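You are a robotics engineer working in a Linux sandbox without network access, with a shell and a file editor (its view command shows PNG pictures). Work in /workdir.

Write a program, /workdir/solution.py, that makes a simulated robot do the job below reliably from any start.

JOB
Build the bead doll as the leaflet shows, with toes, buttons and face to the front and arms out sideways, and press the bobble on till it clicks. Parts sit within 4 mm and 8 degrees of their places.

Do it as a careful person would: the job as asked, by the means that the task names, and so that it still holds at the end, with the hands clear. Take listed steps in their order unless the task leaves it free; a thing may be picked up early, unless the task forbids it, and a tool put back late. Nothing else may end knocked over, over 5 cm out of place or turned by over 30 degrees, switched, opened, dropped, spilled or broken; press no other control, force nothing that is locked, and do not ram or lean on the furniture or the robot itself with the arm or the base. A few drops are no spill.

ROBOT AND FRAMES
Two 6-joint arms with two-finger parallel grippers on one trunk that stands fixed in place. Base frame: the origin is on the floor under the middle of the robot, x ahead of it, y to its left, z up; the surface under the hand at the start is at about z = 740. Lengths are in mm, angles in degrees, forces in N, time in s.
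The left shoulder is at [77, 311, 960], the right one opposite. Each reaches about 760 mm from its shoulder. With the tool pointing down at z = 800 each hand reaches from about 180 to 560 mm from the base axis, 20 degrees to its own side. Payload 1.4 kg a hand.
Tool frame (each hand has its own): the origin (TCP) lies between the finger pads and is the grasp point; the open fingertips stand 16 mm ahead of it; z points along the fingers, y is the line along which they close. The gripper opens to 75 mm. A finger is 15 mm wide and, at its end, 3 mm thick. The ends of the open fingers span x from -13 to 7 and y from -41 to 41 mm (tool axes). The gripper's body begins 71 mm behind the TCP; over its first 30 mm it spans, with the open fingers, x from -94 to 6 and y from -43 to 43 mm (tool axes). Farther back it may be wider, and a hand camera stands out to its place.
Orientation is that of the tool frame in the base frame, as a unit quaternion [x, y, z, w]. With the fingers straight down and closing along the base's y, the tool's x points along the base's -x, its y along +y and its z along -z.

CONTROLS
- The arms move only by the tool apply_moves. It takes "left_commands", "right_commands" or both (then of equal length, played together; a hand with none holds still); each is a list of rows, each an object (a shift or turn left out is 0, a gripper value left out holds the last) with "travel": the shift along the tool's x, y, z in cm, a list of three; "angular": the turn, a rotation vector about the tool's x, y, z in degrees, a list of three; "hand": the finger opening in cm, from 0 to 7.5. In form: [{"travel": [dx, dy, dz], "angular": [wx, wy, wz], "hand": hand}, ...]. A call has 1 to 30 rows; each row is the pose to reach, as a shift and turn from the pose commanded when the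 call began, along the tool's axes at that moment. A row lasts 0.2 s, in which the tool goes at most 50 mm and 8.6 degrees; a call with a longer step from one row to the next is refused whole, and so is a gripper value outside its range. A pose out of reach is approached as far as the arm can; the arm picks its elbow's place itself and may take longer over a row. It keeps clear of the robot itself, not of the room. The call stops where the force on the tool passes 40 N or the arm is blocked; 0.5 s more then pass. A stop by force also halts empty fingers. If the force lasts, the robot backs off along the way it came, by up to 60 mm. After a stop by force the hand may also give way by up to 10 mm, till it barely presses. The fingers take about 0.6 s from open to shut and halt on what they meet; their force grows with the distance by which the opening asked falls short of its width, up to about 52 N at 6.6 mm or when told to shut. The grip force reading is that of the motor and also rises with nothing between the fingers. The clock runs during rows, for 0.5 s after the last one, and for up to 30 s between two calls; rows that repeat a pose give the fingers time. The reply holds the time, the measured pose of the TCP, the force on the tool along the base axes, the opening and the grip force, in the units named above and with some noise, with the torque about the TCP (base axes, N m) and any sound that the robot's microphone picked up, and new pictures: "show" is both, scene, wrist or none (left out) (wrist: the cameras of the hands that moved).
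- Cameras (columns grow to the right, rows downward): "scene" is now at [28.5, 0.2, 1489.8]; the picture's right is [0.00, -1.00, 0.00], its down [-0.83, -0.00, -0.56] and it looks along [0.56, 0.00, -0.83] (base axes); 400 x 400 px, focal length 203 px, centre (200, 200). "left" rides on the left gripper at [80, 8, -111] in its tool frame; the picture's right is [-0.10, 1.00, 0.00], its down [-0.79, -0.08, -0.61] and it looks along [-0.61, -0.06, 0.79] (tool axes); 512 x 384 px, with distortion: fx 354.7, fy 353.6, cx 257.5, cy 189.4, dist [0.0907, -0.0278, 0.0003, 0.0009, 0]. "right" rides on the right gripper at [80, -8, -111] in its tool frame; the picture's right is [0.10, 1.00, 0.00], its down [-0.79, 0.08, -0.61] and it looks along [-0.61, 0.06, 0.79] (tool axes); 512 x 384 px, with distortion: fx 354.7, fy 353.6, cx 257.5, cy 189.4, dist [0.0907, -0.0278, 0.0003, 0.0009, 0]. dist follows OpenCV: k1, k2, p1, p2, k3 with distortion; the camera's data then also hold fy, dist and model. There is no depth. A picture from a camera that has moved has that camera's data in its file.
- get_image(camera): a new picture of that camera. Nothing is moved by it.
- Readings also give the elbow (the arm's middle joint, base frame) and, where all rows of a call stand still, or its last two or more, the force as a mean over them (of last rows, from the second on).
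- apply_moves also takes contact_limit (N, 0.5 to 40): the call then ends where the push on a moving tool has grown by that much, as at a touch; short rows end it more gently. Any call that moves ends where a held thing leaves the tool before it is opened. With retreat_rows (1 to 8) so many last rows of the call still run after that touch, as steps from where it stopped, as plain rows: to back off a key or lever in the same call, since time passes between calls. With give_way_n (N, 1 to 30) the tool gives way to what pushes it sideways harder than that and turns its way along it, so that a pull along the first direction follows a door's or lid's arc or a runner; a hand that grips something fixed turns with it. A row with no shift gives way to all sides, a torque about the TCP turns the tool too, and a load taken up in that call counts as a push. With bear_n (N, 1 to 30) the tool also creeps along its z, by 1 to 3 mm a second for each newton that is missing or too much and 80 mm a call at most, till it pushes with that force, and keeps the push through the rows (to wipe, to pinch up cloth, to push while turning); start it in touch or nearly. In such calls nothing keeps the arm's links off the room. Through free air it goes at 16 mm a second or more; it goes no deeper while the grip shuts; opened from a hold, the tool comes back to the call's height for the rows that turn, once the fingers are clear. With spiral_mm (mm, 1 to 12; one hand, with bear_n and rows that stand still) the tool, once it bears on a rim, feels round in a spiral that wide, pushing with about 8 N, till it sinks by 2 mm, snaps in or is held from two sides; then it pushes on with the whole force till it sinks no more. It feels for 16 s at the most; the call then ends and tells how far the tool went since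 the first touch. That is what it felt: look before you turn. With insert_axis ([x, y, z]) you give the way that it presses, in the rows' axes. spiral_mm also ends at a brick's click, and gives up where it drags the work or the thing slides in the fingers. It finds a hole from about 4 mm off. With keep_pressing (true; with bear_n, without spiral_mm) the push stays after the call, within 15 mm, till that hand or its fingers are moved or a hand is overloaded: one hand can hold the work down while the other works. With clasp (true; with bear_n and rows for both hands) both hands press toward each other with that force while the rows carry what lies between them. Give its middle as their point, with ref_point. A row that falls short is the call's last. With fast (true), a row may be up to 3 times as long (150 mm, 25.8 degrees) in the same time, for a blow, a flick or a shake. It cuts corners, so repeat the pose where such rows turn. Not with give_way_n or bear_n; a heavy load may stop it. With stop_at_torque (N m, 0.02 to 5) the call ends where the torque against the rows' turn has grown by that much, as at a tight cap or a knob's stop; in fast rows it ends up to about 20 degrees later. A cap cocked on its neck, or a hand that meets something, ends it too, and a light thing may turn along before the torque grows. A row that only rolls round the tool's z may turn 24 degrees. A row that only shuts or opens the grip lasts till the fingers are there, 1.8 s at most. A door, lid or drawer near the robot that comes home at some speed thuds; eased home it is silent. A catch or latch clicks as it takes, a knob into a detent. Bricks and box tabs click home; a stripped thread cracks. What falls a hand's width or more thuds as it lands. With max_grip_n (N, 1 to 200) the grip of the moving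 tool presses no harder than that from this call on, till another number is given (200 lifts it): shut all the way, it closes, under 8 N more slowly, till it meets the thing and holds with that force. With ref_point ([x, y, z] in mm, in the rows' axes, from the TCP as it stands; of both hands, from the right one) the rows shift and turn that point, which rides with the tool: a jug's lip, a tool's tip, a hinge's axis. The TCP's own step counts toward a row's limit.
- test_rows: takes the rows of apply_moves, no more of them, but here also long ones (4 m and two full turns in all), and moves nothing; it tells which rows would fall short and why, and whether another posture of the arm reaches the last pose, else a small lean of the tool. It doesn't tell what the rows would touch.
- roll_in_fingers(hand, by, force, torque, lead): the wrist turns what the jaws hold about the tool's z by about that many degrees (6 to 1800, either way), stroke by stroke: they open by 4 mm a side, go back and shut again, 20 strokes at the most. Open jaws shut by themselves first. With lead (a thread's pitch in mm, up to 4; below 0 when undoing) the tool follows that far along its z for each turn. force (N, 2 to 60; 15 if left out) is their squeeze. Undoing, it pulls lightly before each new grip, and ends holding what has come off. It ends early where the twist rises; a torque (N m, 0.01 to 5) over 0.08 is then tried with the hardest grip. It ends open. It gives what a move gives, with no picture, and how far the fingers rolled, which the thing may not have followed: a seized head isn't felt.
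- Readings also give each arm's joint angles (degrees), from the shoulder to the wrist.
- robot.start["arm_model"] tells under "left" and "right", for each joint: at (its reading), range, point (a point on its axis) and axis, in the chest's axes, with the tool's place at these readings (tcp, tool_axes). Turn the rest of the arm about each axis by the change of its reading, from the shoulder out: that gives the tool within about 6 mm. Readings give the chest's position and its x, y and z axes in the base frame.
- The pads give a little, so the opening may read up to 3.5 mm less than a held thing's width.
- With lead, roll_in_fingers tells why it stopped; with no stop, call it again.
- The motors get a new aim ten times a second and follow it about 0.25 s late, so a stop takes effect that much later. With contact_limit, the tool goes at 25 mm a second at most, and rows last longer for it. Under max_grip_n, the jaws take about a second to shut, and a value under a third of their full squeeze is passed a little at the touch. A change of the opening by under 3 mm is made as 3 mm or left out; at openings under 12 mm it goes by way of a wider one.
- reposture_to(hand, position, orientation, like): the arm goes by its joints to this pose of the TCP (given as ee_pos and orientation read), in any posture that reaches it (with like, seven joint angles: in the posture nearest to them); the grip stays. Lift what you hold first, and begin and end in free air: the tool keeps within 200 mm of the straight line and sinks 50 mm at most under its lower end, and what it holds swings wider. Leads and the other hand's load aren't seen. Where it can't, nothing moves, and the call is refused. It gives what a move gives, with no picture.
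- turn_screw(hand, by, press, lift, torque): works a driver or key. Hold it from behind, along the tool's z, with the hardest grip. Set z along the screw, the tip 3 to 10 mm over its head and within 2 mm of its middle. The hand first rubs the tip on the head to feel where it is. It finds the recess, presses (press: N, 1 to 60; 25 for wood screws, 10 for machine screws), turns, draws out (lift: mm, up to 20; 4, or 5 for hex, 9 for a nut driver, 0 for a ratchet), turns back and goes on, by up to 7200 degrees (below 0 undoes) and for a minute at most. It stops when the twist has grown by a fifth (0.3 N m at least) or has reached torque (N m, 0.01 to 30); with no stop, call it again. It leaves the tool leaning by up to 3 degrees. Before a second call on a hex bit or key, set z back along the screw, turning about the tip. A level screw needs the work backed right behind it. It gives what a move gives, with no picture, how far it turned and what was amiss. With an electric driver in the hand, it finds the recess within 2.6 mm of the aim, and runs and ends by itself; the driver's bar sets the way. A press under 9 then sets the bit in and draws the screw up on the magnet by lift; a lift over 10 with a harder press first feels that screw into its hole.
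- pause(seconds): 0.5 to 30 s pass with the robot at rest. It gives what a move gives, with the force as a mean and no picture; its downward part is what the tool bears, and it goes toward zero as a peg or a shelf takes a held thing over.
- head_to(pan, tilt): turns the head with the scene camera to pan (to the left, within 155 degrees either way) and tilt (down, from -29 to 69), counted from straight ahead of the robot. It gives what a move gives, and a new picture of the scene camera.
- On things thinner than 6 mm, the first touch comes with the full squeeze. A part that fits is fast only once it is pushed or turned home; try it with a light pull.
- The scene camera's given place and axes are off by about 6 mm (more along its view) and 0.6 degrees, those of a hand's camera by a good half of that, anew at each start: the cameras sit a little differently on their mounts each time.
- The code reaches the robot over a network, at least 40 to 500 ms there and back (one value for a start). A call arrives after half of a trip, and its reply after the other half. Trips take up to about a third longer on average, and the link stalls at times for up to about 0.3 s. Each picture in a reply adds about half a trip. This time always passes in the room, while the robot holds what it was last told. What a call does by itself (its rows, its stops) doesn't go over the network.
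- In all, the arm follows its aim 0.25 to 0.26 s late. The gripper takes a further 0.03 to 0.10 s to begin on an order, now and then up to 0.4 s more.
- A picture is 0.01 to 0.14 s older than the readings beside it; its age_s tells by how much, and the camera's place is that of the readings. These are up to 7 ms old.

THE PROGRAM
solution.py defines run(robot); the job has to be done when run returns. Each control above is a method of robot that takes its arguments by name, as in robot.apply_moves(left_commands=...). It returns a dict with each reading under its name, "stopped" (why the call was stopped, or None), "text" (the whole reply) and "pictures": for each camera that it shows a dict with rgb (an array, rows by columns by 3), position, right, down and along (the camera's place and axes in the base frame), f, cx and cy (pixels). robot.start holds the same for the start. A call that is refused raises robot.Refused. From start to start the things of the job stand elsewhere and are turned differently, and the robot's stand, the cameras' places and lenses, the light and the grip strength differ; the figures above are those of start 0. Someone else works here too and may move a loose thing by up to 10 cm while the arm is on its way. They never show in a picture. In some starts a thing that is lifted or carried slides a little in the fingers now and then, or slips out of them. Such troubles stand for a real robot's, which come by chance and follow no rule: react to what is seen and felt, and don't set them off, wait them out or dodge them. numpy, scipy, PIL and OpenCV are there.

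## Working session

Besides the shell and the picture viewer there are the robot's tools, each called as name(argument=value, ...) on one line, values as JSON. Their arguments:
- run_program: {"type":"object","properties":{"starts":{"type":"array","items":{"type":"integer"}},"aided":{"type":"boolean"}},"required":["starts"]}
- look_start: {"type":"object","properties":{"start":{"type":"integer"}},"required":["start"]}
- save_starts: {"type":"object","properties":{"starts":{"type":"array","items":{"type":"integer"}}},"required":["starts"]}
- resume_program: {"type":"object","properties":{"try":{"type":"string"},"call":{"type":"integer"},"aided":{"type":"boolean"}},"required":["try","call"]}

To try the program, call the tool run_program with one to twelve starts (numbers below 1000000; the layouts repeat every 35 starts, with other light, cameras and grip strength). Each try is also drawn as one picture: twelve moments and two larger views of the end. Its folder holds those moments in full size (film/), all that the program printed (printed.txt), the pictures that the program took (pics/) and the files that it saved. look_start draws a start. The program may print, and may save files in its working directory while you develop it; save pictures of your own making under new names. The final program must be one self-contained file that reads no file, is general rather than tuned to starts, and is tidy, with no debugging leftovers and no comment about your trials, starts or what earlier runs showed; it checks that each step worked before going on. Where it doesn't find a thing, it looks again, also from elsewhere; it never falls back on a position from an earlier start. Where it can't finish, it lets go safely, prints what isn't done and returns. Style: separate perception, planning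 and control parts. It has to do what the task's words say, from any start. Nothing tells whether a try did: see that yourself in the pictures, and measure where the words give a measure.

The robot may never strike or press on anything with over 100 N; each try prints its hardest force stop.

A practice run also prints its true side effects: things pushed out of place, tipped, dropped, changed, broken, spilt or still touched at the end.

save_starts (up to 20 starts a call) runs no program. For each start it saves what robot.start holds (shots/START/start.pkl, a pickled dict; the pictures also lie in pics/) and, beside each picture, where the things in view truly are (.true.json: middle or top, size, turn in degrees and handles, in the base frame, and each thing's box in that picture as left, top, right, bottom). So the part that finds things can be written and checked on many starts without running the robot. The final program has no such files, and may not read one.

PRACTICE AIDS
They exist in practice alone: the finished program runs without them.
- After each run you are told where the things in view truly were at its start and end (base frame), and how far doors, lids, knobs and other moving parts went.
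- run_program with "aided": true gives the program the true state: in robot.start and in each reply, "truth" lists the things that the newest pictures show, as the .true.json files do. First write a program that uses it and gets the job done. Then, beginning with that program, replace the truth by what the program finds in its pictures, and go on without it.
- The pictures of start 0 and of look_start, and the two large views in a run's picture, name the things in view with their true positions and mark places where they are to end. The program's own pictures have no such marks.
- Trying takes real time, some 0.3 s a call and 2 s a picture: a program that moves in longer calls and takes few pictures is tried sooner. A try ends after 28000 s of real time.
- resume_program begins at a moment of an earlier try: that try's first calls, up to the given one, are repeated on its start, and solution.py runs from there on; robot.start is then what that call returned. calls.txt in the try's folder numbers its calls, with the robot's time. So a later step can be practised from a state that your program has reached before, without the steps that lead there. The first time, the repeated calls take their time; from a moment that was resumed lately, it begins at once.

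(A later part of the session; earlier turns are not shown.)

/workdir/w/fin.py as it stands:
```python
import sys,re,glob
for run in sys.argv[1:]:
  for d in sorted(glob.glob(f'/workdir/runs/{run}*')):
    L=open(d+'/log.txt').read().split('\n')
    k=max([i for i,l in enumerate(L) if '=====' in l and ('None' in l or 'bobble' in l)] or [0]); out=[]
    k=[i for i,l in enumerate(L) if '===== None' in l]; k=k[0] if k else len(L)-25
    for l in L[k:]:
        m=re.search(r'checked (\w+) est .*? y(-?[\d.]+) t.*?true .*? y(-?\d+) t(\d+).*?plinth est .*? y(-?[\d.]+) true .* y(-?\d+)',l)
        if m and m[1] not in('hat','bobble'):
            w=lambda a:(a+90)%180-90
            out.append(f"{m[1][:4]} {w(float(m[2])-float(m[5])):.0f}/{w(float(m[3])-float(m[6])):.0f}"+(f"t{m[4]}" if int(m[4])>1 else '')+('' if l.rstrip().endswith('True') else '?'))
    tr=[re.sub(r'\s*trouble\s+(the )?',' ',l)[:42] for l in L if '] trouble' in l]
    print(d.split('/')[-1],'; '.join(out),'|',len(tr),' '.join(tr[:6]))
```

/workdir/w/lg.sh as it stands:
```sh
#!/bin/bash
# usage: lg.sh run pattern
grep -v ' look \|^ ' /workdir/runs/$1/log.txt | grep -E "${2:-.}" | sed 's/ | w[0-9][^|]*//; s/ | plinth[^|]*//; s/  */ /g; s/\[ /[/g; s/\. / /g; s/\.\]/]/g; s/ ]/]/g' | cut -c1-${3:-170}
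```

run_program(starts=[203,189,209,176,182,184,195,200,206,208,178,191], aided=true)

```text
start 203: the program ran to its end; ended at 1897 s after 1021 calls; force stops 0; side effects: none; picture: runs/038_start203/film.png
truly, at the start (base frame, mm): doll plinth middle [484.0, 85.0, 783.0], turned -39.0 degrees; striped doll stocking middle [535.0, -9.0, 758.0], turned -65.0 degrees; doll shoe middle [417.0, -39.0, 747.0], turned 91.0 degrees; striped doll stocking middle [274.0, -166.0, 758.0], turned -17.0 degrees; doll skirt middle [370.0, 160.0, 827.0], turned 129.0 degrees; doll flounce middle [378.0, -217.0, 747.0], turned -116.0 degrees; doll sash middle [444.0, 204.0, 744.0], turned -149.0 degrees; doll bodice middle [374.0, -107.0, 758.0], turned -107.0 degrees; doll arm middle [596.0, -88.0, 780.0], turned -135.0 degrees; doll arm middle [643.0, -41.0, 780.0], turned 45.0 degrees; doll ruff middle [310.0, -49.0, 744.0], turned 78.0 degrees; doll head middle [635.0, 84.0, 756.0], turned -142.0 degrees; doll wig middle [609.0, 171.0, 757.0], turned 80.0 degrees; doll hat middle [558.0, -193.0, 748.0], turned -114.0 degrees; hat bobble middle [483.0, -59.0, 749.0], turned 146.0 degrees; arm rest middle [620.0, -64.0, 773.0], turned -135.0 degrees
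truly, at the end (base frame, mm): doll plinth middle [484.0, 85.0, 783.0], turned -39.0 degrees; doll skirt middle [484.0, 85.0, 894.0], turned 141.0 degrees; doll flounce middle [484.0, 85.0, 854.0], turned -100.0 degrees; doll sash middle [484.0, 85.0, 866.0], turned 140.0 degrees; doll bodice middle [484.0, 85.0, 888.0], turned -40.0 degrees; doll arm middle [458.0, 106.0, 879.0], turned 142.0 degrees; doll ruff middle [485.0, 85.0, 910.0], turned 138.0 degrees; doll head middle [484.0, 85.0, 931.0], turned -39.0 degrees; doll wig middle [484.0, 86.0, 937.0], turned -40.0 degrees; doll hat middle [484.0, 85.0, 962.0], turned -73.0 degrees; hat bobble middle [484.0, 85.0, 981.0], turned 178.0 degrees
truly, parts that move: pink kit box right lid wing turns from 90 (shut) to 0 (open) degrees: 0 at the start, 0 to 0 on the way, 0 at the end; pink kit box lid flap turns from 90 (shut) to 0 (open) degrees: 0 at the start, 0 to 0 on the way, 0 at the end; pink kit box lid turns from 90 (shut) to 0 (open) degrees: 0 at the start, 0 to 0 on the way, 0 at the end; pink kit box right back ear turns from 90 (shut) to 0 (open) degrees: 0 at the start, 0 to 0 on the way, 0 at the end; pink kit box left lid wing turns from 90 (shut) to 0 (open) degrees: 0 at the start, 0 to 0 on the way, 0 at the end; pink kit box back wall turns from 90 (shut) to 0 (open) degrees: -0 at the start, -0 to -0 on the way, -0 at the end
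undone []

start 189: the program ran to its end; ended at 2350 s after 1218 calls; force stops 0; side effects: none; picture: runs/038_start189/film.png
truly, at the start (base frame, mm): doll plinth middle [501.0, 29.0, 783.0], turned -102.0 degrees; doll shoe middle [453.0, 255.0, 747.0], turned 109.0 degrees; striped doll stocking middle [441.0, -115.0, 758.0], turned -107.0 degrees; doll shoe middle [311.0, -5.0, 747.0], turned -124.0 degrees; doll skirt middle [644.0, 131.0, 827.0], turned -52.0 degrees; doll flounce middle [301.0, -95.0, 747.0], turned 39.0 degrees; doll sash middle [323.0, 128.0, 744.0], turned -20.0 degrees; doll bodice middle [412.0, 117.0, 758.0], turned 80.0 degrees; doll arm middle [609.0, -109.0, 780.0], turned -117.0 degrees; doll arm middle [639.0, -49.0, 780.0], turned 63.0 degrees; doll ruff middle [541.0, 250.0, 744.0], turned -143.0 degrees; doll head middle [475.0, 188.0, 756.0], turned 89.0 degrees; doll wig middle [611.0, 291.0, 757.0], turned 174.0 degrees; doll hat middle [530.0, -194.0, 748.0], turned -114.0 degrees; hat bobble middle [342.0, -171.0, 749.0], turned -78.0 degrees; arm rest middle [624.0, -79.0, 773.0], turned -117.0 degrees
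truly, at the end (base frame, mm): doll plinth middle [501.0, 29.0, 783.0], turned -102.0 degrees; doll skirt middle [501.0, 29.0, 894.0], turned -102.0 degrees; doll flounce middle [501.0, 29.0, 854.0], turned 108.0 degrees; doll sash middle [501.0, 29.0, 866.0], turned -64.0 degrees; doll bodice middle [501.0, 29.0, 888.0], turned -103.0 degrees; doll arm middle [494.0, -4.0, 879.0], turned -101.0 degrees; doll arm middle [509.0, 61.0, 879.0], turned 77.0 degrees; doll ruff middle [501.0, 29.0, 910.0], turned -165.0 degrees; doll head middle [500.0, 29.0, 931.0], turned -103.0 degrees; doll wig middle [501.0, 29.0, 937.0], turned -103.0 degrees; doll hat middle [501.0, 29.0, 962.0], turned -67.0 degrees; hat bobble middle [501.0, 29.0, 981.0], turned -40.0 degrees
truly, parts that move: pink kit box right lid wing turns from 90 (shut) to 0 (open) degrees: 0 at the start, 0 to 0 on the way, 0 at the end; pink kit box lid flap turns from 90 (shut) to 0 (open) degrees: 0 at the start, 0 to 0 on the way, 0 at the end; pink kit box left lid wing turns from 90 (shut) to 0 (open) degrees: 0 at the start, 0 to 0 on the way, 0 at the end; pink kit box lid turns from 90 (shut) to 0 (open) degrees: 0 at the start, 0 to 0 on the way, 0 at the end; pink kit box right back ear turns from 90 (shut) to 0 (open) degrees: 0 at the start, 0 to 0 on the way, 0 at the end; pink kit box back wall turns from 90 (shut) to 0 (open) degrees: -0 at the start, -0 to -0 on the way, -0 at the end
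undone []

start 209: the program ran to its end; ended at 2386 s after 1319 calls; force stops 0; side effects: none; picture: runs/038_start209/film.png
truly, at the start (base frame, mm): doll plinth middle [477.0, 71.0, 783.0], turned -90.0 degrees; doll shoe middle [450.0, 246.0, 747.0], turned -50.0 degrees; striped doll stocking middle [407.0, -11.0, 758.0], turned -176.0 degrees; doll shoe middle [308.0, -18.0, 747.0], turned -101.0 degrees; striped doll stocking middle [755.0, 280.0, 758.0], turned 36.0 degrees; doll skirt middle [366.0, 228.0, 827.0], turned 31.0 degrees; doll flounce middle [549.0, -41.0, 747.0], turned -99.0 degrees; doll sash middle [687.0, 313.0, 744.0], turned 158.0 degrees; doll bodice middle [438.0, -147.0, 758.0], turned -18.0 degrees; doll arm middle [648.0, 46.0, 780.0], turned -109.0 degrees; doll ruff middle [628.0, 188.0, 744.0], turned 34.0 degrees; doll head middle [344.0, 39.0, 756.0], turned 50.0 degrees; doll wig middle [558.0, 226.0, 757.0], turned -4.0 degrees; doll hat middle [311.0, -129.0, 748.0], turned -64.0 degrees; hat bobble middle [451.0, -74.0, 749.0], turned -27.0 degrees; pink kit box right lid wing middle [624.0, 497.0, 741.0], turned to 0.0 degrees (shut 90.0, open 0.0)
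truly, at the end (base frame, mm): doll plinth middle [475.0, 68.0, 783.0], turned -87.0 degrees; doll shoe middle [466.0, 52.0, 763.0], turned -87.0 degrees; striped doll stocking middle [474.0, 82.0, 789.0], turned 161.0 degrees; doll shoe middle [464.0, 82.0, 763.0], turned -87.0 degrees; striped doll stocking middle [476.0, 52.0, 789.0], turned -76.0 degrees; doll skirt middle [475.0, 68.0, 894.0], turned 92.0 degrees; doll flounce middle [475.0, 67.0, 854.0], turned -74.0 degrees; doll sash middle [475.0, 68.0, 866.0], turned 129.0 degrees; doll bodice middle [475.0, 68.0, 888.0], turned -90.0 degrees; doll arm middle [475.0, 35.0, 879.0], turned -86.0 degrees; doll arm middle [475.0, 102.0, 879.0], turned 90.0 degrees; doll ruff middle [475.0, 68.0, 910.0], turned 17.0 degrees; doll head middle [474.0, 68.0, 931.0], turned -86.0 degrees; doll wig middle [475.0, 68.0, 937.0], turned -88.0 degrees; doll hat middle [474.0, 68.0, 962.0], turned -13.0 degrees
truly, parts that move: pink kit box right lid wing turns from 90 (shut) to 0 (open) degrees: 0 at the start, 0 to 0 on the way, 0 at the end; pink kit box lid flap turns from 90 (shut) to 0 (open) degrees: 0 at the start, 0 to 0 on the way, 0 at the end; pink kit box right back ear turns from 90 (shut) to 0 (open) degrees: 0 at the start, 0 to 0 on the way, 0 at the end; pink kit box left lid wing turns from 90 (shut) to 0 (open) degrees: 0 at the start, 0 to 0 on the way, 0 at the end; pink kit box lid turns from 90 (shut) to 0 (open) degrees: 0 at the start, 0 to 0 on the way, 0 at the end
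undone []

start 176: the program ran to its end; ended at 2300 s after 1140 calls; force stops 0; side effects: none; picture: runs/038_start176/film.png
truly, at the start (base frame, mm): doll plinth middle [504.0, 31.0, 783.0], turned -101.0 degrees; doll shoe middle [313.0, -101.0, 747.0], turned -42.0 degrees; striped doll stocking middle [269.0, -127.0, 758.0], turned -121.0 degrees; doll shoe middle [376.0, -37.0, 747.0], turned -99.0 degrees; striped doll stocking middle [411.0, 95.0, 758.0], turned -59.0 degrees; doll skirt middle [570.0, 158.0, 827.0], turned 20.0 degrees; doll flounce middle [549.0, -112.0, 747.0], turned -99.0 degrees; doll sash middle [360.0, 63.0, 744.0], turned -166.0 degrees; doll bodice middle [400.0, -208.0, 758.0], turned -180.0 degrees; doll arm middle [554.0, -109.0, 762.0], turned -32.0 degrees; doll arm middle [653.0, 1.0, 780.0], turned 92.0 degrees; doll ruff middle [355.0, 148.0, 744.0], turned 58.0 degrees; doll head middle [422.0, 192.0, 756.0], turned -77.0 degrees; doll wig middle [456.0, 347.0, 757.0], turned 15.0 degrees; doll hat middle [425.0, -115.0, 748.0], turned 45.0 degrees; hat bobble middle [356.0, -125.0, 749.0], turned 129.0 degrees
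truly, at the end (base frame, mm): doll plinth middle [504.0, 31.0, 783.0], turned -101.0 degrees; doll skirt middle [505.0, 30.0, 894.0], turned 79.0 degrees; doll flounce middle [505.0, 31.0, 854.0], turned -73.0 degrees; doll sash middle [505.0, 31.0, 866.0], turned -86.0 degrees; doll bodice middle [505.0, 30.0, 888.0], turned -102.0 degrees; doll arm middle [498.0, -3.0, 879.0], turned -100.0 degrees; doll arm middle [512.0, 63.0, 879.0], turned 78.0 degrees; doll ruff middle [504.0, 30.0, 910.0], turned 105.0 degrees; doll head middle [505.0, 31.0, 931.0], turned -101.0 degrees; doll wig middle [505.0, 30.0, 937.0], turned -101.0 degrees; doll hat middle [504.0, 30.0, 962.0], turned 105.0 degrees; hat bobble middle [505.0, 30.0, 981.0], turned 168.0 degrees
truly, parts that move: pink kit box right lid wing turns from 90 (shut) to 0 (open) degrees: 0 at the start, 0 to 0 on the way, 0 at the end; pink kit box lid flap turns from 90 (shut) to 0 (open) degrees: 0 at the start, 0 to 0 on the way, 0 at the end; pink kit box lid turns from 90 (shut) to 0 (open) degrees: 0 at the start, 0 to 0 on the way, 0 at the end; pink kit box right back ear turns from 90 (shut) to 0 (open) degrees: 0 at the start, 0 to 0 on the way, 0 at the end
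undone []

start 182: the program ran to its end; ended at 2695 s after 1196 calls; force stops 0; side effects: none; picture: runs/038_start182/film.png
truly, at the start (base frame, mm): doll plinth middle [463.0, 126.0, 783.0], turned -54.0 degrees; doll shoe middle [307.0, -22.0, 747.0], turned 64.0 degrees; striped doll stocking middle [353.0, -112.0, 758.0], turned -52.0 degrees; doll shoe middle [398.0, -56.0, 747.0], turned 49.0 degrees; striped doll stocking middle [349.0, 263.0, 758.0], turned -64.0 degrees; doll skirt middle [454.0, 255.0, 827.0], turned -13.0 degrees; doll flounce middle [510.0, -26.0, 747.0], turned -48.0 degrees; doll sash middle [332.0, 135.0, 744.0], turned -102.0 degrees; doll bodice middle [426.0, 12.0, 758.0], turned 5.0 degrees; doll arm middle [501.0, -11.0, 753.0], turned -67.0 degrees; doll arm middle [559.0, 219.0, 780.0], turned 119.0 degrees; doll head middle [425.0, 344.0, 756.0], turned -68.0 degrees; doll wig middle [334.0, 67.0, 757.0], turned -15.0 degrees; doll hat middle [613.0, 19.0, 748.0], turned -26.0 degrees; hat bobble middle [501.0, -114.0, 749.0], turned 97.0 degrees; arm rest middle [576.0, 190.0, 773.0], turned -61.0 degrees
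truly, at the end (base frame, mm): doll plinth middle [468.0, 128.0, 783.0], turned -47.0 degrees; doll shoe middle [451.0, 132.0, 763.0], turned -46.0 degrees; striped doll stocking middle [478.0, 116.0, 789.0], turned -26.0 degrees; doll shoe middle [471.0, 111.0, 763.0], turned -48.0 degrees; striped doll stocking middle [458.0, 139.0, 789.0], turned -149.0 degrees; doll skirt middle [469.0, 128.0, 894.0], turned -47.0 degrees; doll flounce middle [469.0, 128.0, 854.0], turned -19.0 degrees; doll sash middle [468.0, 128.0, 866.0], turned -19.0 degrees; doll bodice middle [468.0, 128.0, 888.0], turned -51.0 degrees; doll arm middle [447.0, 154.0, 879.0], turned 129.0 degrees; doll ruff middle [468.0, 128.0, 910.0], turned -16.0 degrees; doll head middle [469.0, 128.0, 931.0], turned -52.0 degrees; doll wig middle [469.0, 128.0, 937.0], turned -53.0 degrees; doll hat middle [468.0, 128.0, 962.0], turned -45.0 degrees; hat bobble middle [469.0, 128.0, 981.0], turned 116.0 degrees; pink kit box right lid wing middle [240.0, 493.0, 741.0], turned to 0.0 degrees (shut 90.0, open 0.0)
truly, parts that move: pink kit box right lid wing turns from 90 (shut) to 0 (open) degrees: 0 at the start, 0 to 0 on the way, 0 at the end; pink kit box lid flap turns from 90 (shut) to 0 (open) degrees: 0 at the start, 0 to 0 on the way, 0 at the end; pink kit box lid turns from 90 (shut) to 0 (open) degrees: 0 at the start, 0 to 0 on the way, 0 at the end; pink kit box right back ear turns from 90 (shut) to 0 (open) degrees: 0 at the start, 0 to 0 on the way, 0 at the end; pink kit box back wall turns from 90 (shut) to 0 (open) degrees: -0 at the start, -0 to -0 on the way, -0 at the end; pink kit box left lid wing turns from 90 (shut) to 0 (open) degrees: 0 at the start, 0 to 0 on the way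, 0 at the end; pink kit box right side turns from 90 (shut) to 0 (open) degrees: -0 at the start, -0 to -0 on the way, -0 at the end; pink kit box right front ear turns from 90 (shut) to 0 (open) degrees: -0 at the start, -0 to -0 on the way, -0 at the end
undone []

start 184: the program ran to its end; ended at 2684 s after 1161 calls; force stops 0; side effects: none; picture: runs/038_start184/film.png
truly, at the start (base frame, mm): doll plinth middle [463.0, 26.0, 783.0], turned -56.0 degrees; doll shoe middle [236.0, 71.0, 747.0], turned 13.0 degrees; striped doll stocking middle [585.0, -117.0, 758.0], turned -108.0 degrees; doll shoe middle [323.0, 46.0, 747.0], turned 66.0 degrees; striped doll stocking middle [264.0, -59.0, 758.0], turned 140.0 degrees; doll skirt middle [445.0, 157.0, 827.0], turned -78.0 degrees; doll flounce middle [510.0, -119.0, 747.0], turned -75.0 degrees; doll sash middle [495.0, 269.0, 744.0], turned -89.0 degrees; doll bodice middle [405.0, -206.0, 758.0], turned 106.0 degrees; doll arm middle [561.0, -50.0, 748.0], turned -106.0 degrees; doll arm middle [563.0, 115.0, 780.0], turned 125.0 degrees; doll ruff middle [324.0, 174.0, 744.0], turned -156.0 degrees; doll head middle [337.0, -75.0, 756.0], turned 73.0 degrees; doll wig middle [392.0, 261.0, 757.0], turned -69.0 degrees; doll hat middle [444.0, -296.0, 748.0], turned 45.0 degrees; hat bobble middle [514.0, -234.0, 749.0], turned 120.0 degrees
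truly, at the end (base frame, mm): doll plinth middle [463.0, 27.0, 783.0], turned -56.0 degrees; doll skirt middle [463.0, 27.0, 894.0], turned -56.0 degrees; doll flounce middle [464.0, 26.0, 854.0], turned -60.0 degrees; doll sash middle [464.0, 26.0, 866.0], turned -126.0 degrees; doll bodice middle [463.0, 27.0, 888.0], turned -57.0 degrees; doll arm middle [445.0, 55.0, 879.0], turned 123.0 degrees; doll ruff middle [464.0, 27.0, 910.0], turned -131.0 degrees; doll head middle [463.0, 27.0, 931.0], turned -58.0 degrees; doll wig middle [464.0, 27.0, 937.0], turned -56.0 degrees; doll hat middle [463.0, 27.0, 962.0], turned 79.0 degrees; hat bobble middle [463.0, 27.0, 981.0], turned -170.0 degrees; pink kit box back wall middle [254.0, 525.0, 741.0], turned to -0.0 degrees (shut 90.0, open 0.0); pink kit box right lid wing middle [239.0, 393.0, 741.0], turned to 0.0 degrees (shut 90.0, open 0.0); pink kit box lid middle [310.0, 448.0, 741.0], turned to 0.0 degrees (shut 90.0, open 0.0); pink kit box middle [196.0, 606.0, 741.0], turned -144.0 degrees; pink kit box left lid wing middle [385.0, 499.0, 741.0], turned to 0.0 degrees (shut 90.0, open 0.0)
truly, parts that move: pink kit box lid flap turns from 90 (shut) to 0 (open) degrees: 0 at the start, 0 to 0 on the way, 0 at the end; pink kit box back wall turns from 90 (shut) to 0 (open) degrees: -0 at the start, -0 to -0 on the way, -0 at the end; pink kit box right lid wing turns from 90 (shut) to 0 (open) degrees: 0 at the start, 0 to 0 on the way, 0 at the end; pink kit box lid turns from 90 (shut) to 0 (open) degrees: 0 at the start, 0 to 0 on the way, 0 at the end; pink kit box right back ear turns from 90 (shut) to 0 (open) degrees: 0 at the start, 0 to 0 on the way, 0 at the end; pink kit box right side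 turns from 90 (shut) to 0 (open) degrees: -0 at the start, -0 to -0 on the way, -0 at the end; pink kit box left lid wing turns from 90 (shut) to 0 (open) degrees: 0 at the start, 0 to 0 on the way, 0 at the end
undone []

start 195: the program ran to its end; ended at 3416 s after 1431 calls; force stops 0; side effects: none; picture: runs/038_start195/film.png
truly, at the start (base frame, mm): doll plinth middle [458.0, 31.0, 783.0], turned -68.0 degrees; doll shoe middle [344.0, 86.0, 747.0], turned -60.0 degrees; striped doll stocking middle [335.0, -9.0, 758.0], turned 97.0 degrees; doll shoe middle [400.0, -219.0, 747.0], turned -107.0 degrees; striped doll stocking middle [337.0, 290.0, 758.0], turned 163.0 degrees; doll skirt middle [446.0, 163.0, 827.0], turned -52.0 degrees; doll flounce middle [379.0, -148.0, 747.0], turned 49.0 degrees; doll sash middle [228.0, 103.0, 744.0], turned 15.0 degrees; doll bodice middle [516.0, -109.0, 758.0], turned -79.0 degrees; doll arm middle [590.0, 5.0, 748.0], turned 72.0 degrees; doll arm middle [559.0, 173.0, 780.0], turned 115.0 degrees; doll ruff middle [319.0, 209.0, 744.0], turned -37.0 degrees; doll head middle [242.0, 179.0, 756.0], turned 166.0 degrees; doll wig middle [404.0, 330.0, 757.0], turned -118.0 degrees; doll hat middle [595.0, -77.0, 748.0], turned -52.0 degrees; hat bobble middle [539.0, -178.0, 749.0], turned -73.0 degrees
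truly, at the end (base frame, mm): doll plinth middle [458.0, 31.0, 783.0], turned -68.0 degrees; doll skirt middle [458.0, 31.0, 894.0], turned -66.0 degrees; doll flounce middle [458.0, 31.0, 854.0], turned 30.0 degrees; doll bodice middle [457.0, 31.0, 889.0], turned -67.0 degrees; doll arm middle [471.0, 0.0, 879.0], turned -64.0 degrees; doll arm middle [445.0, 62.0, 879.0], turned 105.0 degrees; doll ruff middle [458.0, 32.0, 911.0], turned -42.0 degrees; doll wig middle [404.0, 330.0, 757.0], turned -118.0 degrees; doll hat middle [595.0, -77.0, 748.0], turned -52.0 degrees; hat bobble middle [539.0, -178.0, 749.0], turned -73.0 degrees; pink kit box right lid wing middle [240.0, 443.0, 741.0], turned to 0.0 degrees (shut 90.0, open 0.0); pink kit box right back ear middle [173.0, 517.0, 741.0], turned to 0.0 degrees (shut 90.0, open 0.0); pink kit box lid middle [311.0, 498.0, 741.0], turned to 0.0 degrees (shut 90.0, open 0.0); pink kit box back wall middle [255.0, 575.0, 741.0], turned to -0.0 degrees (shut 90.0, open 0.0); pink kit box lid flap middle [364.0, 425.0, 741.0], turned to 0.0 degrees (shut 90.0, open 0.0); pink kit box left lid wing middle [385.0, 549.0, 741.0], turned to 0.0 degrees (shut 90.0, open 0.0)
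truly, parts that move: pink kit box right lid wing turns from 90 (shut) to 0 (open) degrees: 0 at the start, 0 to 0 on the way, 0 at the end; pink kit box right back ear turns from 90 (shut) to 0 (open) degrees: 0 at the start, 0 to 0 on the way, 0 at the end; pink kit box lid flap turns from 90 (shut) to 0 (open) degrees: 0 at the start, 0 to 0 on the way, 0 at the end; pink kit box lid turns from 90 (shut) to 0 (open) degrees: 0 at the start, 0 to 0 on the way, 0 at the end; pink kit box left lid wing turns from 90 (shut) to 0 (open) degrees: 0 at the start, 0 to 0 on the way, 0 at the end; pink kit box back wall turns from 90 (shut) to 0 (open) degrees: -0 at the start, -0 to -0 on the way, -0 at the end
The head cannot be found.
undone ['head', 'wig', 'hat', 'bobble']

start 200: the program ran to its end; ended at 2435 s after 1283 calls; force stops 0; side effects: none; picture: runs/038_start200/film.png
truly, at the start (base frame, mm): doll plinth middle [536.0, 96.0, 783.0], turned -60.0 degrees; doll shoe middle [716.0, 272.0, 747.0], turned 34.0 degrees; striped doll stocking middle [367.0, 80.0, 758.0], turned 128.0 degrees; doll shoe middle [420.0, -67.0, 747.0], turned -38.0 degrees; striped doll stocking middle [612.0, 320.0, 758.0], turned -88.0 degrees; doll skirt middle [635.0, 194.0, 827.0], turned -117.0 degrees; doll flounce middle [461.0, 201.0, 747.0], turned 23.0 degrees; doll sash middle [426.0, 140.0, 744.0], turned 140.0 degrees; doll bodice middle [511.0, -149.0, 758.0], turned 144.0 degrees; doll arm middle [688.0, 18.0, 780.0], turned -104.0 degrees; doll arm middle [705.0, 83.0, 780.0], turned 75.0 degrees; doll ruff middle [454.0, 309.0, 744.0], turned -67.0 degrees; doll head middle [452.0, -1.0, 756.0], turned -97.0 degrees; doll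 wig middle [562.0, 245.0, 757.0], turned 34.0 degrees; doll hat middle [567.0, -65.0, 748.0], turned 67.0 degrees; hat bobble middle [325.0, -122.0, 749.0], turned -119.0 degrees
truly, at the end (base frame, mm): doll plinth middle [536.0, 96.0, 783.0], turned -60.0 degrees; doll shoe middle [520.0, 105.0, 763.0], turned -58.0 degrees; striped doll stocking middle [529.0, 109.0, 789.0], turned 74.0 degrees; doll shoe middle [536.0, 78.0, 763.0], turned -60.0 degrees; striped doll stocking middle [544.0, 83.0, 789.0], turned -147.0 degrees; doll skirt middle [536.0, 96.0, 894.0], turned -61.0 degrees; doll flounce middle [536.0, 96.0, 854.0], turned 69.0 degrees; doll sash middle [536.0, 96.0, 866.0], turned 92.0 degrees; doll bodice middle [537.0, 96.0, 888.0], turned -62.0 degrees; doll arm middle [552.0, 66.0, 879.0], turned -62.0 degrees; doll arm middle [521.0, 125.0, 879.0], turned 122.0 degrees; doll ruff middle [536.0, 96.0, 910.0], turned -155.0 degrees; doll head middle [537.0, 96.0, 931.0], turned -59.0 degrees; doll wig middle [537.0, 97.0, 937.0], turned -61.0 degrees; doll hat middle [536.0, 96.0, 962.0], turned 66.0 degrees; hat bobble middle [536.0, 96.0, 981.0], turned -50.0 degrees
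truly, parts that move: pink kit box right lid wing turns from 90 (shut) to 0 (open) degrees: 0 at the start, 0 to 0 on the way, 0 at the end; pink kit box lid flap turns from 90 (shut) to 0 (open) degrees: 0 at the start, 0 to 0 on the way, 0 at the end; pink kit box lid turns from 90 (shut) to 0 (open) degrees: 0 at the start, 0 to 0 on the way, 0 at the end; pink kit box left lid wing turns from 90 (shut) to 0 (open) degrees: 0 at the start, 0 to 0 on the way, 0 at the end; pink kit box right back ear turns from 90 (shut) to 0 (open) degrees: 0 at the start, 0 to 0 on the way, 0 at the end; pink kit box back wall turns from 90 (shut) to 0 (open) degrees: -0 at the start, -0 to -0 on the way, -0 at the end
undone []

start 206: the program ran to its end; ended at 2403 s after 1267 calls; force stops 0; side effects: none; picture: runs/038_start206/film.png
truly, at the start (base frame, mm): doll plinth middle [459.0, 75.0, 783.0], turned -55.0 degrees; doll shoe middle [395.0, 340.0, 747.0], turned 83.0 degrees; striped doll stocking middle [249.0, 39.0, 758.0], turned -31.0 degrees; doll shoe middle [432.0, -77.0, 747.0], turned -49.0 degrees; striped doll stocking middle [268.0, -32.0, 758.0], turned -105.0 degrees; doll skirt middle [272.0, 132.0, 827.0], turned -157.0 degrees; doll flounce middle [567.0, 9.0, 747.0], turned -54.0 degrees; doll sash middle [253.0, 224.0, 744.0], turned 142.0 degrees; doll bodice middle [380.0, -182.0, 758.0], turned -177.0 degrees; doll arm middle [570.0, -23.0, 748.0], turned -51.0 degrees; doll arm middle [471.0, 210.0, 780.0], turned 146.0 degrees; doll ruff middle [335.0, 336.0, 744.0], turned -174.0 degrees; doll head middle [327.0, -6.0, 756.0], turned -53.0 degrees; doll wig middle [320.0, 245.0, 757.0], turned 171.0 degrees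; doll hat middle [577.0, -92.0, 748.0], turned -159.0 degrees; hat bobble middle [468.0, -134.0, 749.0], turned 150.0 degrees
truly, at the end (base frame, mm): doll plinth middle [459.0, 75.0, 783.0], turned -55.0 degrees; doll shoe middle [442.0, 82.0, 763.0], turned -51.0 degrees; striped doll stocking middle [450.0, 87.0, 789.0], turned 64.0 degrees; doll shoe middle [460.0, 58.0, 763.0], turned -55.0 degrees; striped doll stocking middle [467.0, 62.0, 789.0], turned -51.0 degrees; doll skirt middle [459.0, 75.0, 894.0], turned 125.0 degrees; doll flounce middle [459.0, 75.0, 854.0], turned -8.0 degrees; doll sash middle [459.0, 75.0, 866.0], turned 104.0 degrees; doll bodice middle [460.0, 75.0, 888.0], turned -55.0 degrees; doll arm middle [478.0, 47.0, 879.0], turned -59.0 degrees; doll arm middle [441.0, 102.0, 879.0], turned 123.0 degrees; doll ruff middle [459.0, 74.0, 910.0], turned 70.0 degrees; doll head middle [459.0, 74.0, 931.0], turned -55.0 degrees; doll wig middle [460.0, 74.0, 937.0], turned -56.0 degrees; doll hat middle [459.0, 74.0, 962.0], turned -115.0 degrees; hat bobble middle [459.0, 75.0, 981.0], turned 167.0 degrees
truly, parts that move: pink kit box right lid wing turns from 90 (shut) to 0 (open) degrees: 0 at the start, 0 to 0 on the way, 0 at the end; pink kit box lid flap turns from 90 (shut) to 0 (open) degrees: 0 at the start, 0 to 0 on the way, 0 at the end; pink kit box right back ear turns from 90 (shut) to 0 (open) degrees: 0 at the start, 0 to 0 on the way, 0 at the end; pink kit box lid turns from 90 (shut) to 0 (open) degrees: 0 at the start, 0 to 0 on the way, 0 at the end; pink kit box back wall turns from 90 (shut) to 0 (open) degrees: -0 at the start, -0 to -0 on the way, -0 at the end; pink kit box left lid wing turns from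 90 (shut) to 0 (open) degrees: 0 at the start, 0 to 0 on the way, 0 at the end; pink kit box right side turns from 90 (shut) to 0 (open) degrees: -0 at the start, -0 to -0 on the way, -0 at the end
undone []

start 208: the program ran to its end; ended at 2321 s after 1016 calls; force stops 0; side effects: none; picture: runs/038_start208/film.png
truly, at the start (base frame, mm): doll plinth middle [363.0, 176.0, 783.0], turned -54.0 degrees; doll shoe middle [294.0, -82.0, 747.0], turned 9.0 degrees; striped doll stocking middle [258.0, 201.0, 758.0], turned 140.0 degrees; doll shoe middle [205.0, 66.0, 747.0], turned 43.0 degrees; striped doll stocking middle [208.0, 6.0, 758.0], turned 43.0 degrees; doll skirt middle [176.0, 360.0, 827.0], turned 2.0 degrees; doll flounce middle [467.0, 109.0, 747.0], turned -54.0 degrees; doll sash middle [282.0, 441.0, 744.0], turned -102.0 degrees; doll bodice middle [419.0, 21.0, 758.0], turned -141.0 degrees; doll arm middle [470.0, 118.0, 762.0], turned -6.0 degrees; doll arm middle [451.0, 292.0, 780.0], turned 111.0 degrees; doll ruff middle [198.0, 190.0, 744.0], turned -99.0 degrees; doll head middle [338.0, 28.0, 756.0], turned 56.0 degrees; doll wig middle [314.0, 336.0, 757.0], turned -92.0 degrees; doll hat middle [552.0, 83.0, 748.0], turned -55.0 degrees; hat bobble middle [278.0, 3.0, 749.0], turned 136.0 degrees
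truly, at the end (base frame, mm): doll plinth middle [363.0, 176.0, 783.0], turned -54.0 degrees; doll skirt middle [363.0, 175.0, 894.0], turned -54.0 degrees; doll flounce middle [362.0, 176.0, 854.0], turned -63.0 degrees; doll sash middle [362.0, 175.0, 866.0], turned 103.0 degrees; doll bodice middle [363.0, 175.0, 888.0], turned -53.0 degrees; doll arm middle [383.0, 148.0, 879.0], turned -55.0 degrees; doll arm middle [343.0, 202.0, 879.0], turned 125.0 degrees; doll ruff middle [362.0, 175.0, 910.0], turned -43.0 degrees; doll head middle [362.0, 175.0, 931.0], turned -54.0 degrees; doll wig middle [363.0, 175.0, 937.0], turned -54.0 degrees; doll hat middle [362.0, 175.0, 962.0], turned -100.0 degrees; hat bobble middle [363.0, 175.0, 981.0], turned -177.0 degrees; pink kit box lid flap middle [264.0, 525.0, 741.0], turned to 0.0 degrees (shut 90.0, open 0.0); pink kit box lid middle [211.0, 598.0, 741.0], turned to 0.0 degrees (shut 90.0, open 0.0); pink kit box left lid wing middle [285.0, 649.0, 741.0], turned to 0.0 degrees (shut 90.0, open 0.0); pink kit box right back ear middle [73.0, 617.0, 741.0], turned to 0.0 degrees (shut 90.0, open 0.0)
truly, parts that move: pink kit box lid flap turns from 90 (shut) to 0 (open) degrees: 0 at the start, 0 to 0 on the way, 0 at the end; pink kit box right lid wing turns from 90 (shut) to 0 (open) degrees: 0 at the start, 0 to 0 on the way, 0 at the end; pink kit box lid turns from 90 (shut) to 0 (open) degrees: 0 at the start, 0 to 0 on the way, 0 at the end; pink kit box left lid wing turns from 90 (shut) to 0 (open) degrees: 0 at the start, 0 to 0 on the way, 0 at the end; pink kit box right back ear turns from 90 (shut) to 0 (open) degrees: 0 at the start, 0 to 0 on the way, 0 at the end
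undone []

start 178: the program ran to its end; ended at 2368 s after 1135 calls; force stops 0; side effects: none; picture: runs/038_start178/film.png
truly, at the start (base frame, mm): doll plinth middle [516.0, 79.0, 783.0], turned -100.0 degrees; doll shoe middle [627.0, 149.0, 747.0], turned -98.0 degrees; striped doll stocking middle [607.0, 206.0, 758.0], turned -151.0 degrees; doll shoe middle [373.0, 51.0, 747.0], turned -161.0 degrees; striped doll stocking middle [311.0, 202.0, 758.0], turned 77.0 degrees; doll skirt middle [683.0, 222.0, 827.0], turned -159.0 degrees; doll flounce middle [311.0, -88.0, 747.0], turned -122.0 degrees; doll sash middle [540.0, 255.0, 744.0], turned 93.0 degrees; doll bodice middle [290.0, 24.0, 758.0], turned 52.0 degrees; doll arm middle [634.0, -80.0, 780.0], turned -74.0 degrees; doll arm middle [615.0, -16.0, 780.0], turned 106.0 degrees; doll ruff middle [460.0, 206.0, 744.0], turned -70.0 degrees; doll head middle [322.0, 106.0, 756.0], turned 61.0 degrees; doll wig middle [511.0, 368.0, 757.0], turned 125.0 degrees; doll hat middle [445.0, -114.0, 748.0], turned -126.0 degrees; hat bobble middle [429.0, -40.0, 749.0], turned 35.0 degrees
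truly, at the end (base frame, mm): doll plinth middle [516.0, 79.0, 783.0], turned -100.0 degrees; doll shoe middle [509.0, 96.0, 763.0], turned -97.0 degrees; striped doll stocking middle [518.0, 94.0, 789.0], turned -160.0 degrees; doll shoe middle [504.0, 66.0, 763.0], turned -101.0 degrees; striped doll stocking middle [514.0, 64.0, 789.0], turned 67.0 degrees; doll skirt middle [516.0, 79.0, 894.0], turned -100.0 degrees; doll flounce middle [516.0, 79.0, 854.0], turned -51.0 degrees; doll sash middle [517.0, 78.0, 866.0], turned 114.0 degrees; doll bodice middle [517.0, 78.0, 888.0], turned -96.0 degrees; doll arm middle [512.0, 45.0, 879.0], turned -100.0 degrees; doll arm middle [521.0, 111.0, 879.0], turned 81.0 degrees; doll ruff middle [517.0, 78.0, 910.0], turned -72.0 degrees; doll head middle [516.0, 78.0, 931.0], turned -101.0 degrees; doll wig middle [516.0, 79.0, 937.0], turned -99.0 degrees; doll hat middle [516.0, 79.0, 962.0], turned -64.0 degrees; hat bobble middle [516.0, 79.0, 981.0], turned 69.0 degrees
truly, parts that move: pink kit box right lid wing turns from 90 (shut) to 0 (open) degrees: 0 at the start, 0 to 0 on the way, 0 at the end; pink kit box lid flap turns from 90 (shut) to 0 (open) degrees: 0 at the start, 0 to 0 on the way, 0 at the end; pink kit box lid turns from 90 (shut) to 0 (open) degrees: 0 at the start, 0 to 0 on the way, 0 at the end
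undone []

start 191: the program ran to its end; ended at 2075 s after 1124 calls; force stops 0; side effects: none; picture: runs/038_start191/film.png
truly, at the start (base frame, mm): doll plinth middle [413.0, 126.0, 783.0], turned -54.0 degrees; doll shoe middle [431.0, 17.0, 747.0], turned -99.0 degrees; striped doll stocking middle [305.0, 195.0, 758.0], turned 84.0 degrees; doll shoe middle [428.0, -147.0, 747.0], turned -145.0 degrees; striped doll stocking middle [297.0, 275.0, 758.0], turned -148.0 degrees; doll skirt middle [412.0, 297.0, 827.0], turned 62.0 degrees; doll flounce middle [356.0, -98.0, 747.0], turned 0.0 degrees; doll sash middle [237.0, 121.0, 744.0], turned 107.0 degrees; doll bodice middle [487.0, -94.0, 758.0], turned 81.0 degrees; doll arm middle [566.0, 119.0, 780.0], turned -52.0 degrees; doll arm middle [525.0, 172.0, 780.0], turned 127.0 degrees; doll head middle [301.0, 119.0, 756.0], turned -54.0 degrees; doll wig middle [384.0, 421.0, 757.0], turned 162.0 degrees; doll hat middle [565.0, -3.0, 748.0], turned -45.0 degrees; hat bobble middle [297.0, -52.0, 749.0], turned 83.0 degrees; arm rest middle [546.0, 146.0, 773.0], turned -53.0 degrees
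truly, at the end (base frame, mm): doll plinth middle [413.0, 126.0, 783.0], turned -54.0 degrees; doll skirt middle [413.0, 126.0, 894.0], turned 125.0 degrees; doll flounce middle [413.0, 126.0, 854.0], turned -34.0 degrees; doll sash middle [412.0, 126.0, 866.0], turned 43.0 degrees; doll bodice middle [413.0, 126.0, 888.0], turned -51.0 degrees; doll arm middle [392.0, 153.0, 879.0], turned 124.0 degrees; doll ruff middle [413.0, 126.0, 910.0], turned 133.0 degrees; doll head middle [413.0, 126.0, 931.0], turned -54.0 degrees; doll wig middle [413.0, 127.0, 937.0], turned -54.0 degrees; doll hat middle [412.0, 126.0, 962.0], turned -79.0 degrees; hat bobble middle [413.0, 126.0, 981.0], turned 128.0 degrees; pink kit box right lid wing middle [189.0, 493.0, 741.0], turned to 0.0 degrees (shut 90.0, open 0.0); pink kit box lid flap middle [313.0, 475.0, 741.0], turned to 0.0 degrees (shut 90.0, open 0.0); pink kit box lid middle [260.0, 548.0, 741.0], turned to 0.0 degrees (shut 90.0, open 0.0); pink kit box back wall middle [204.0, 625.0, 741.0], turned to -0.0 degrees (shut 90.0, open 0.0); pink kit box left lid wing middle [335.0, 599.0, 741.0], turned to 0.0 degrees (shut 90.0, open 0.0)
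truly, parts that move: pink kit box right lid wing turns from 90 (shut) to 0 (open) degrees: 0 at the start, 0 to 0 on the way, 0 at the end; pink kit box lid flap turns from 90 (shut) to 0 (open) degrees: 0 at the start, 0 to 0 on the way, 0 at the end; pink kit box lid turns from 90 (shut) to 0 (open) degrees: 0 at the start, 0 to 0 on the way, 0 at the end; pink kit box right back ear turns from 90 (shut) to 0 (open) degrees: 0 at the start, 0 to 0 on the way, 0 at the end; pink kit box back wall turns from 90 (shut) to 0 (open) degrees: -0 at the start, -0 to -0 on the way, -0 at the end; pink kit box left lid wing turns from 90 (shut) to 0 (open) degrees: 0 at the start, 0 to 0 on the way, 0 at the end; pink kit box left back ear turns from 90 (shut) to 0 (open) degrees: 0 at the start, 0 to 0 on the way, 0 at the end
undone []
```

```bash
cd /workdir; export OMP_NUM_THREADS=1 OPENBLAS_NUM_THREADS=1; python w/fin.py 038; grep -H "trouble\|search\|None$" runs/038*/log.txt | cut -c10-140 | sed 's/est \[.*//; s/log.txt://' | head -70; echo; w/lg.sh 037_start171 "" 190 | tail -32
```

```text
038_start176 bodi -1/-1; shoe -2/-3; shoe 0/-1; wig -1/0; head -1/0; arm -1/-1t5; arm -0/1t5 | 1 [235] stocking is not as it was
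038_start178 bodi 4/4; shoe -1/-1; shoe 3/3; wig 1/1; head -1/-1; arm 0/1t5; arm -1/0t5 | 1 [39] shoe is not as it was
038_start182 bodi 0/-4; shoe 6/1; shoe 4/-1; wig -2/-6; head -0/-5; arm 2/-3t5; arm 1/-4t5 | 1 [881] ruff is not as it was
038_start184 bodi -1/-1; shoe 1/0; shoe -0/-1; wig -1/0; head -2/-2; arm 0/-1t5; arm 4/4t5 | 3 [252] stocking is not as it was [482] left arm was stopped: stopped in row [482] sash has slipped out of the fingers
038_start189 bodi -0/-1; shoe 2/2; shoe -0/-1; wig -1/-1; head -1/-1; arm -0/-1t5; arm -1/1t5 | 1 [105] shoe is not as it was
038_start191 bodi 4/3; shoe 0/0; shoe 0/-1; wig -0/0; head -0/0; arm -1/-2t5; arm 4/4t5 | 0 
038_start195  | 3 [357] fingers did not close round the flou [1154] left arm was stopped: stopped in ro [1154] head has slipped out of the fingers
038_start200 shoe -0/0; bodi -2/-2; shoe 2/2; wig -1/-1; head 1/1; arm -1/-2t5; arm 3/2t5 | 5 [453] sash is not as it was [637] fingers did not close round the arm [653] a pose is out of the left arm's reac [1136] left arm was stopped: stopped in ro [1136] hat has slipped out of the fingers
038_start203 shoe 0/1; bodi -1/-1; shoe 1/1; wig -1/-1; head 0/0; arm 2/1t5; arm -0/1t5 | 0 
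038_start206 shoe 5/4; bodi 1/0; shoe 0/0; wig -2/-1; head -0/0; arm -2/-2t5; arm -4/-4t5 | 4 [689] fingers did not close round the arm [743] right hand is held up [908] left arm was stopped: stopped in row [908] head has slipped out of the fingers
038_start208 bodi 2/1; shoe 2/1; shoe 1/1; wig 0/0; head 0/0; arm -0/-1t5; arm -1/-1t5 | 0 
038_start209 bodi -3/-3; shoe 1/0; shoe 0/0; wig -1/-1; head 1/1; arm -1/1t5; arm -2/-3t5 | 4 [349] left hand is held up [377] plinth is not where it was [775] fingers did not close round the arm [983] right hand is held up
start176/[235] trouble  the stocking is not as it was
start176/[299] search  {'stocking': 1} [array([408.2,  92.7, 757.3])]
start178/[39] trouble  the shoe is not as it was
start178/[124] search  {'shoe': 1} [array([371.4,  47.8, 746.5])]
start182/[881] trouble  the ruff is not as it was
start182/[882] search  {'ruff': 1} [array([191.5, 173.4, 743.5])]
start182/[1113] plan shoe 
start182/[1113] plan shoe 
start182/[1113] plan shoe 
start182/[1113] plan shoe 
start184/[252] trouble  the stocking is not as it was
start184/[253] search  {'stocking': 1} [array([270.2, -65.2, 757.4])]
start184/[482] trouble  the left arm was stopped: stopped in row 13 (left hand): the held thing left the tool; the commande
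start184/[482] trouble  the sash has slipped out of the fingers
start184/[482] search  {'sash': 1} [array([468.2, 107.2, 744.1])]
start189/[105] trouble  the shoe is not as it was
start189/[106] search  {'shoe': 1} [array([314.2,  -2.2, 746.5])]
start195/[357] trouble  the fingers did not close round the flounce
start195/[370] search  {'flounce': 1} [array([ 378. , -146.6,  747.1])]
start195/[1154] trouble  the left arm was stopped: stopped in row 9 (left hand): the held thing left the tool; the commande
start195/[1154] trouble  the head has slipped out of the fingers
start195/[1154] search  {'head': 1} [array([276.7, 196.5, 755.9])]
start195/[1246] search  {'head': 1} [array([276.7, 196.5, 755.9])]
start195/[1338] search  {'head': 1} [array([276.7, 196.5, 755.9])]
start200/[453] trouble  the sash is not as it was
start200/[455] search  {'sash': 1} [array([423.9, 137. , 744.1])]
start200/[637] trouble  the fingers did not close round the arm
start200/[653] trouble  a pose is out of the left arm's reach
start200/[1136] trouble  the left arm was stopped: stopped in row 5 (left hand): the held thing left the tool; the commande
start200/[1136] trouble  the hat has slipped out of the fingers
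start200/[1136] search  {'hat': 1} [array([565.9, -32. , 745.5])]
start206/[689] trouble  the fingers did not close round the arm
start206/[743] trouble  the right hand is held up
start206/[908] trouble  the left arm was stopped: stopped in row 8 (left hand): the held thing left the tool; the commanded
start206/[908] trouble  the head has slipped out of the fingers
start206/[908] search  {'head': 1} [array([389.4,  43.3, 755.9])]
start209/[349] trouble  the left hand is held up
start209/[377] trouble  the plinth is not where it was
start209/[381] search  {'plinth': 1} [array([476.2,  61.6, 747.4])]
start209/[435] search  {'stocking': 1} [array([474.1,  43. , 788.4])]
start209/[775] trouble  the fingers did not close round the arm
start209/[983] trouble  the right hand is held up

[581] lifted bodice est [454.7 -167.9 791.4] y80.1 t90.4 | true [470.0, -178.0, 792.0] y61 t90
[581] plan bodice est [454.7 -167.9 791.4] y80.1 t90.4 | true [470.0, -178.0, 792.0] y61 t90| right w35.2 h61p-0>h5p2 cost 23.1 drop 0.0 to [345.7 76.9 883.4] taker w62.0 h77p-53
[598] before closing bodice est [345.8 73.2 874.6] y24.8 t142.5 | true [348.0, 61.0, 862.0] y-14 t142
[600] closed bodice est [346.2 72.8 874.6] y25.4 t142.2 | true [348.0, 61.0, 862.0] y-14 t142
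[623] handed over bodice est [346 72.5 874] y25.3 t142.2 | true [348.0, 61.0, 862.0] y-15 t142
[623] plan bodice est [346 72.5 874] y25.3 t142.2 | true [348.0, 61.0, 862.0] y-15 t142| left w62.0 h76p-56>h-21p36 cost 7.3 drop 0.0 to [295.3 92.6 920.5] taker w30.8 h-52p-60
[645] before closing bodice est [293.9 91.4 919.8] y-167.5 t118.1 | true [307.0, 81.0, 913.0] y-111 t118
[647] closed bodice est [293.4 91 919.7] y-166.8 t118.2 | true [306.0, 80.0, 913.0] y-111 t118
[656] handed over bodice est [293 90.3 920.1] y-167.8 t118.1 | true [306.0, 80.0, 913.0] y-111 t118
[656] plan bodice est [293 90.3 920.1] y-167.8 t118.1 | true [306.0, 80.0, 913.0] y-111 t118| right w30.8 h-51p-60>h95p60 cost 1.1 drop 0.0 to [457.2 76.4 870.9]
[658] hover bodice est [451.8 75.4 998.3] y-54.3 t0.6 | true [453 75 998] y-54 t1
[669] aligned bodice est [457.3 75.9 984.6] y-55.3 t0.8 | true [459 75 987] y-55 t0
[676] entered bodice est [456.6 77.6 971.9] y-54.9 t0.5 | true [458 77 972] y-55 t1
[697] lowered bodice est [457.8 76.3 873.3] y-55.0 t0.4 | true [459 75 873] y-55 t1
[706] released bodice est [457.7 76.6 870.7] y-55.1 t0.1 | true [459 75 871] y-55 t0
[708] checked bodice est [457.4 77 870.6] y-55.5 t0.2 | true [459 75 871] y-55 t0
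[708] ===== arm cpu 62 wall 413 pics 26 mem 238
[722] hole bobble est [424.9 -159.1 740.9] y-0.0 t0.0 | true [425.0, -161.0, 750.0] y139 t116 9.404424473312607
[726] plan bobble est [419.5 -165.1 753.9] y48.2 t115.6 | true [425.0, -161.0, 750.0] y139 t116 None
[726] trouble no way was found to move the bobble
[742] hole bobble est [419.5 -164.7 753.2] y44.0 t115.1 | true [425.0, -161.0, 750.0] y139 t116 9.947742630053158
[744] plan bobble est [419.6 -164.7 753.3] y44.7 t115.9 | true [425.0, -161.0, 750.0] y139 t116 None
[744] trouble no way was found to move the bobble
[758] hole bobble est [419.5 -164.5 753.1] y43.6 t114.9 | true [425.0, -161.0, 750.0] y139 t116 9.867747596775265
[760] plan bobble est [419.8 -164.8 753.2] y47.8 t115.6 | true [425.0, -161.0, 750.0] y139 t116 None
[760] trouble no way was found to move the bobble
[774] hole bobble est [419.6 -164.5 753.1] y44.0 t114.8 | true [425.0, -161.0, 750.0] y139 t116 9.846520314962325
[776] plan bobble est [419.8 -164.7 753.2] y48.3 t115.3 | true [425.0, -161.0, 750.0] y139 t116 None
[776] trouble no way was found to move the bobble
[790] hole bobble est [419.5 -164.1 753.2] y44.7 t115.0 | true [425.0, -161.0, 750.0] y139 t116 9.541274641302827
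[810] hole bobble est [419.7 -164.4 753.1] y45.1 t115.1 | true [425.0, -161.0, 750.0] y139 t116 9.828073408846445
[812] END cpu 133 wall 690 pics 62
```

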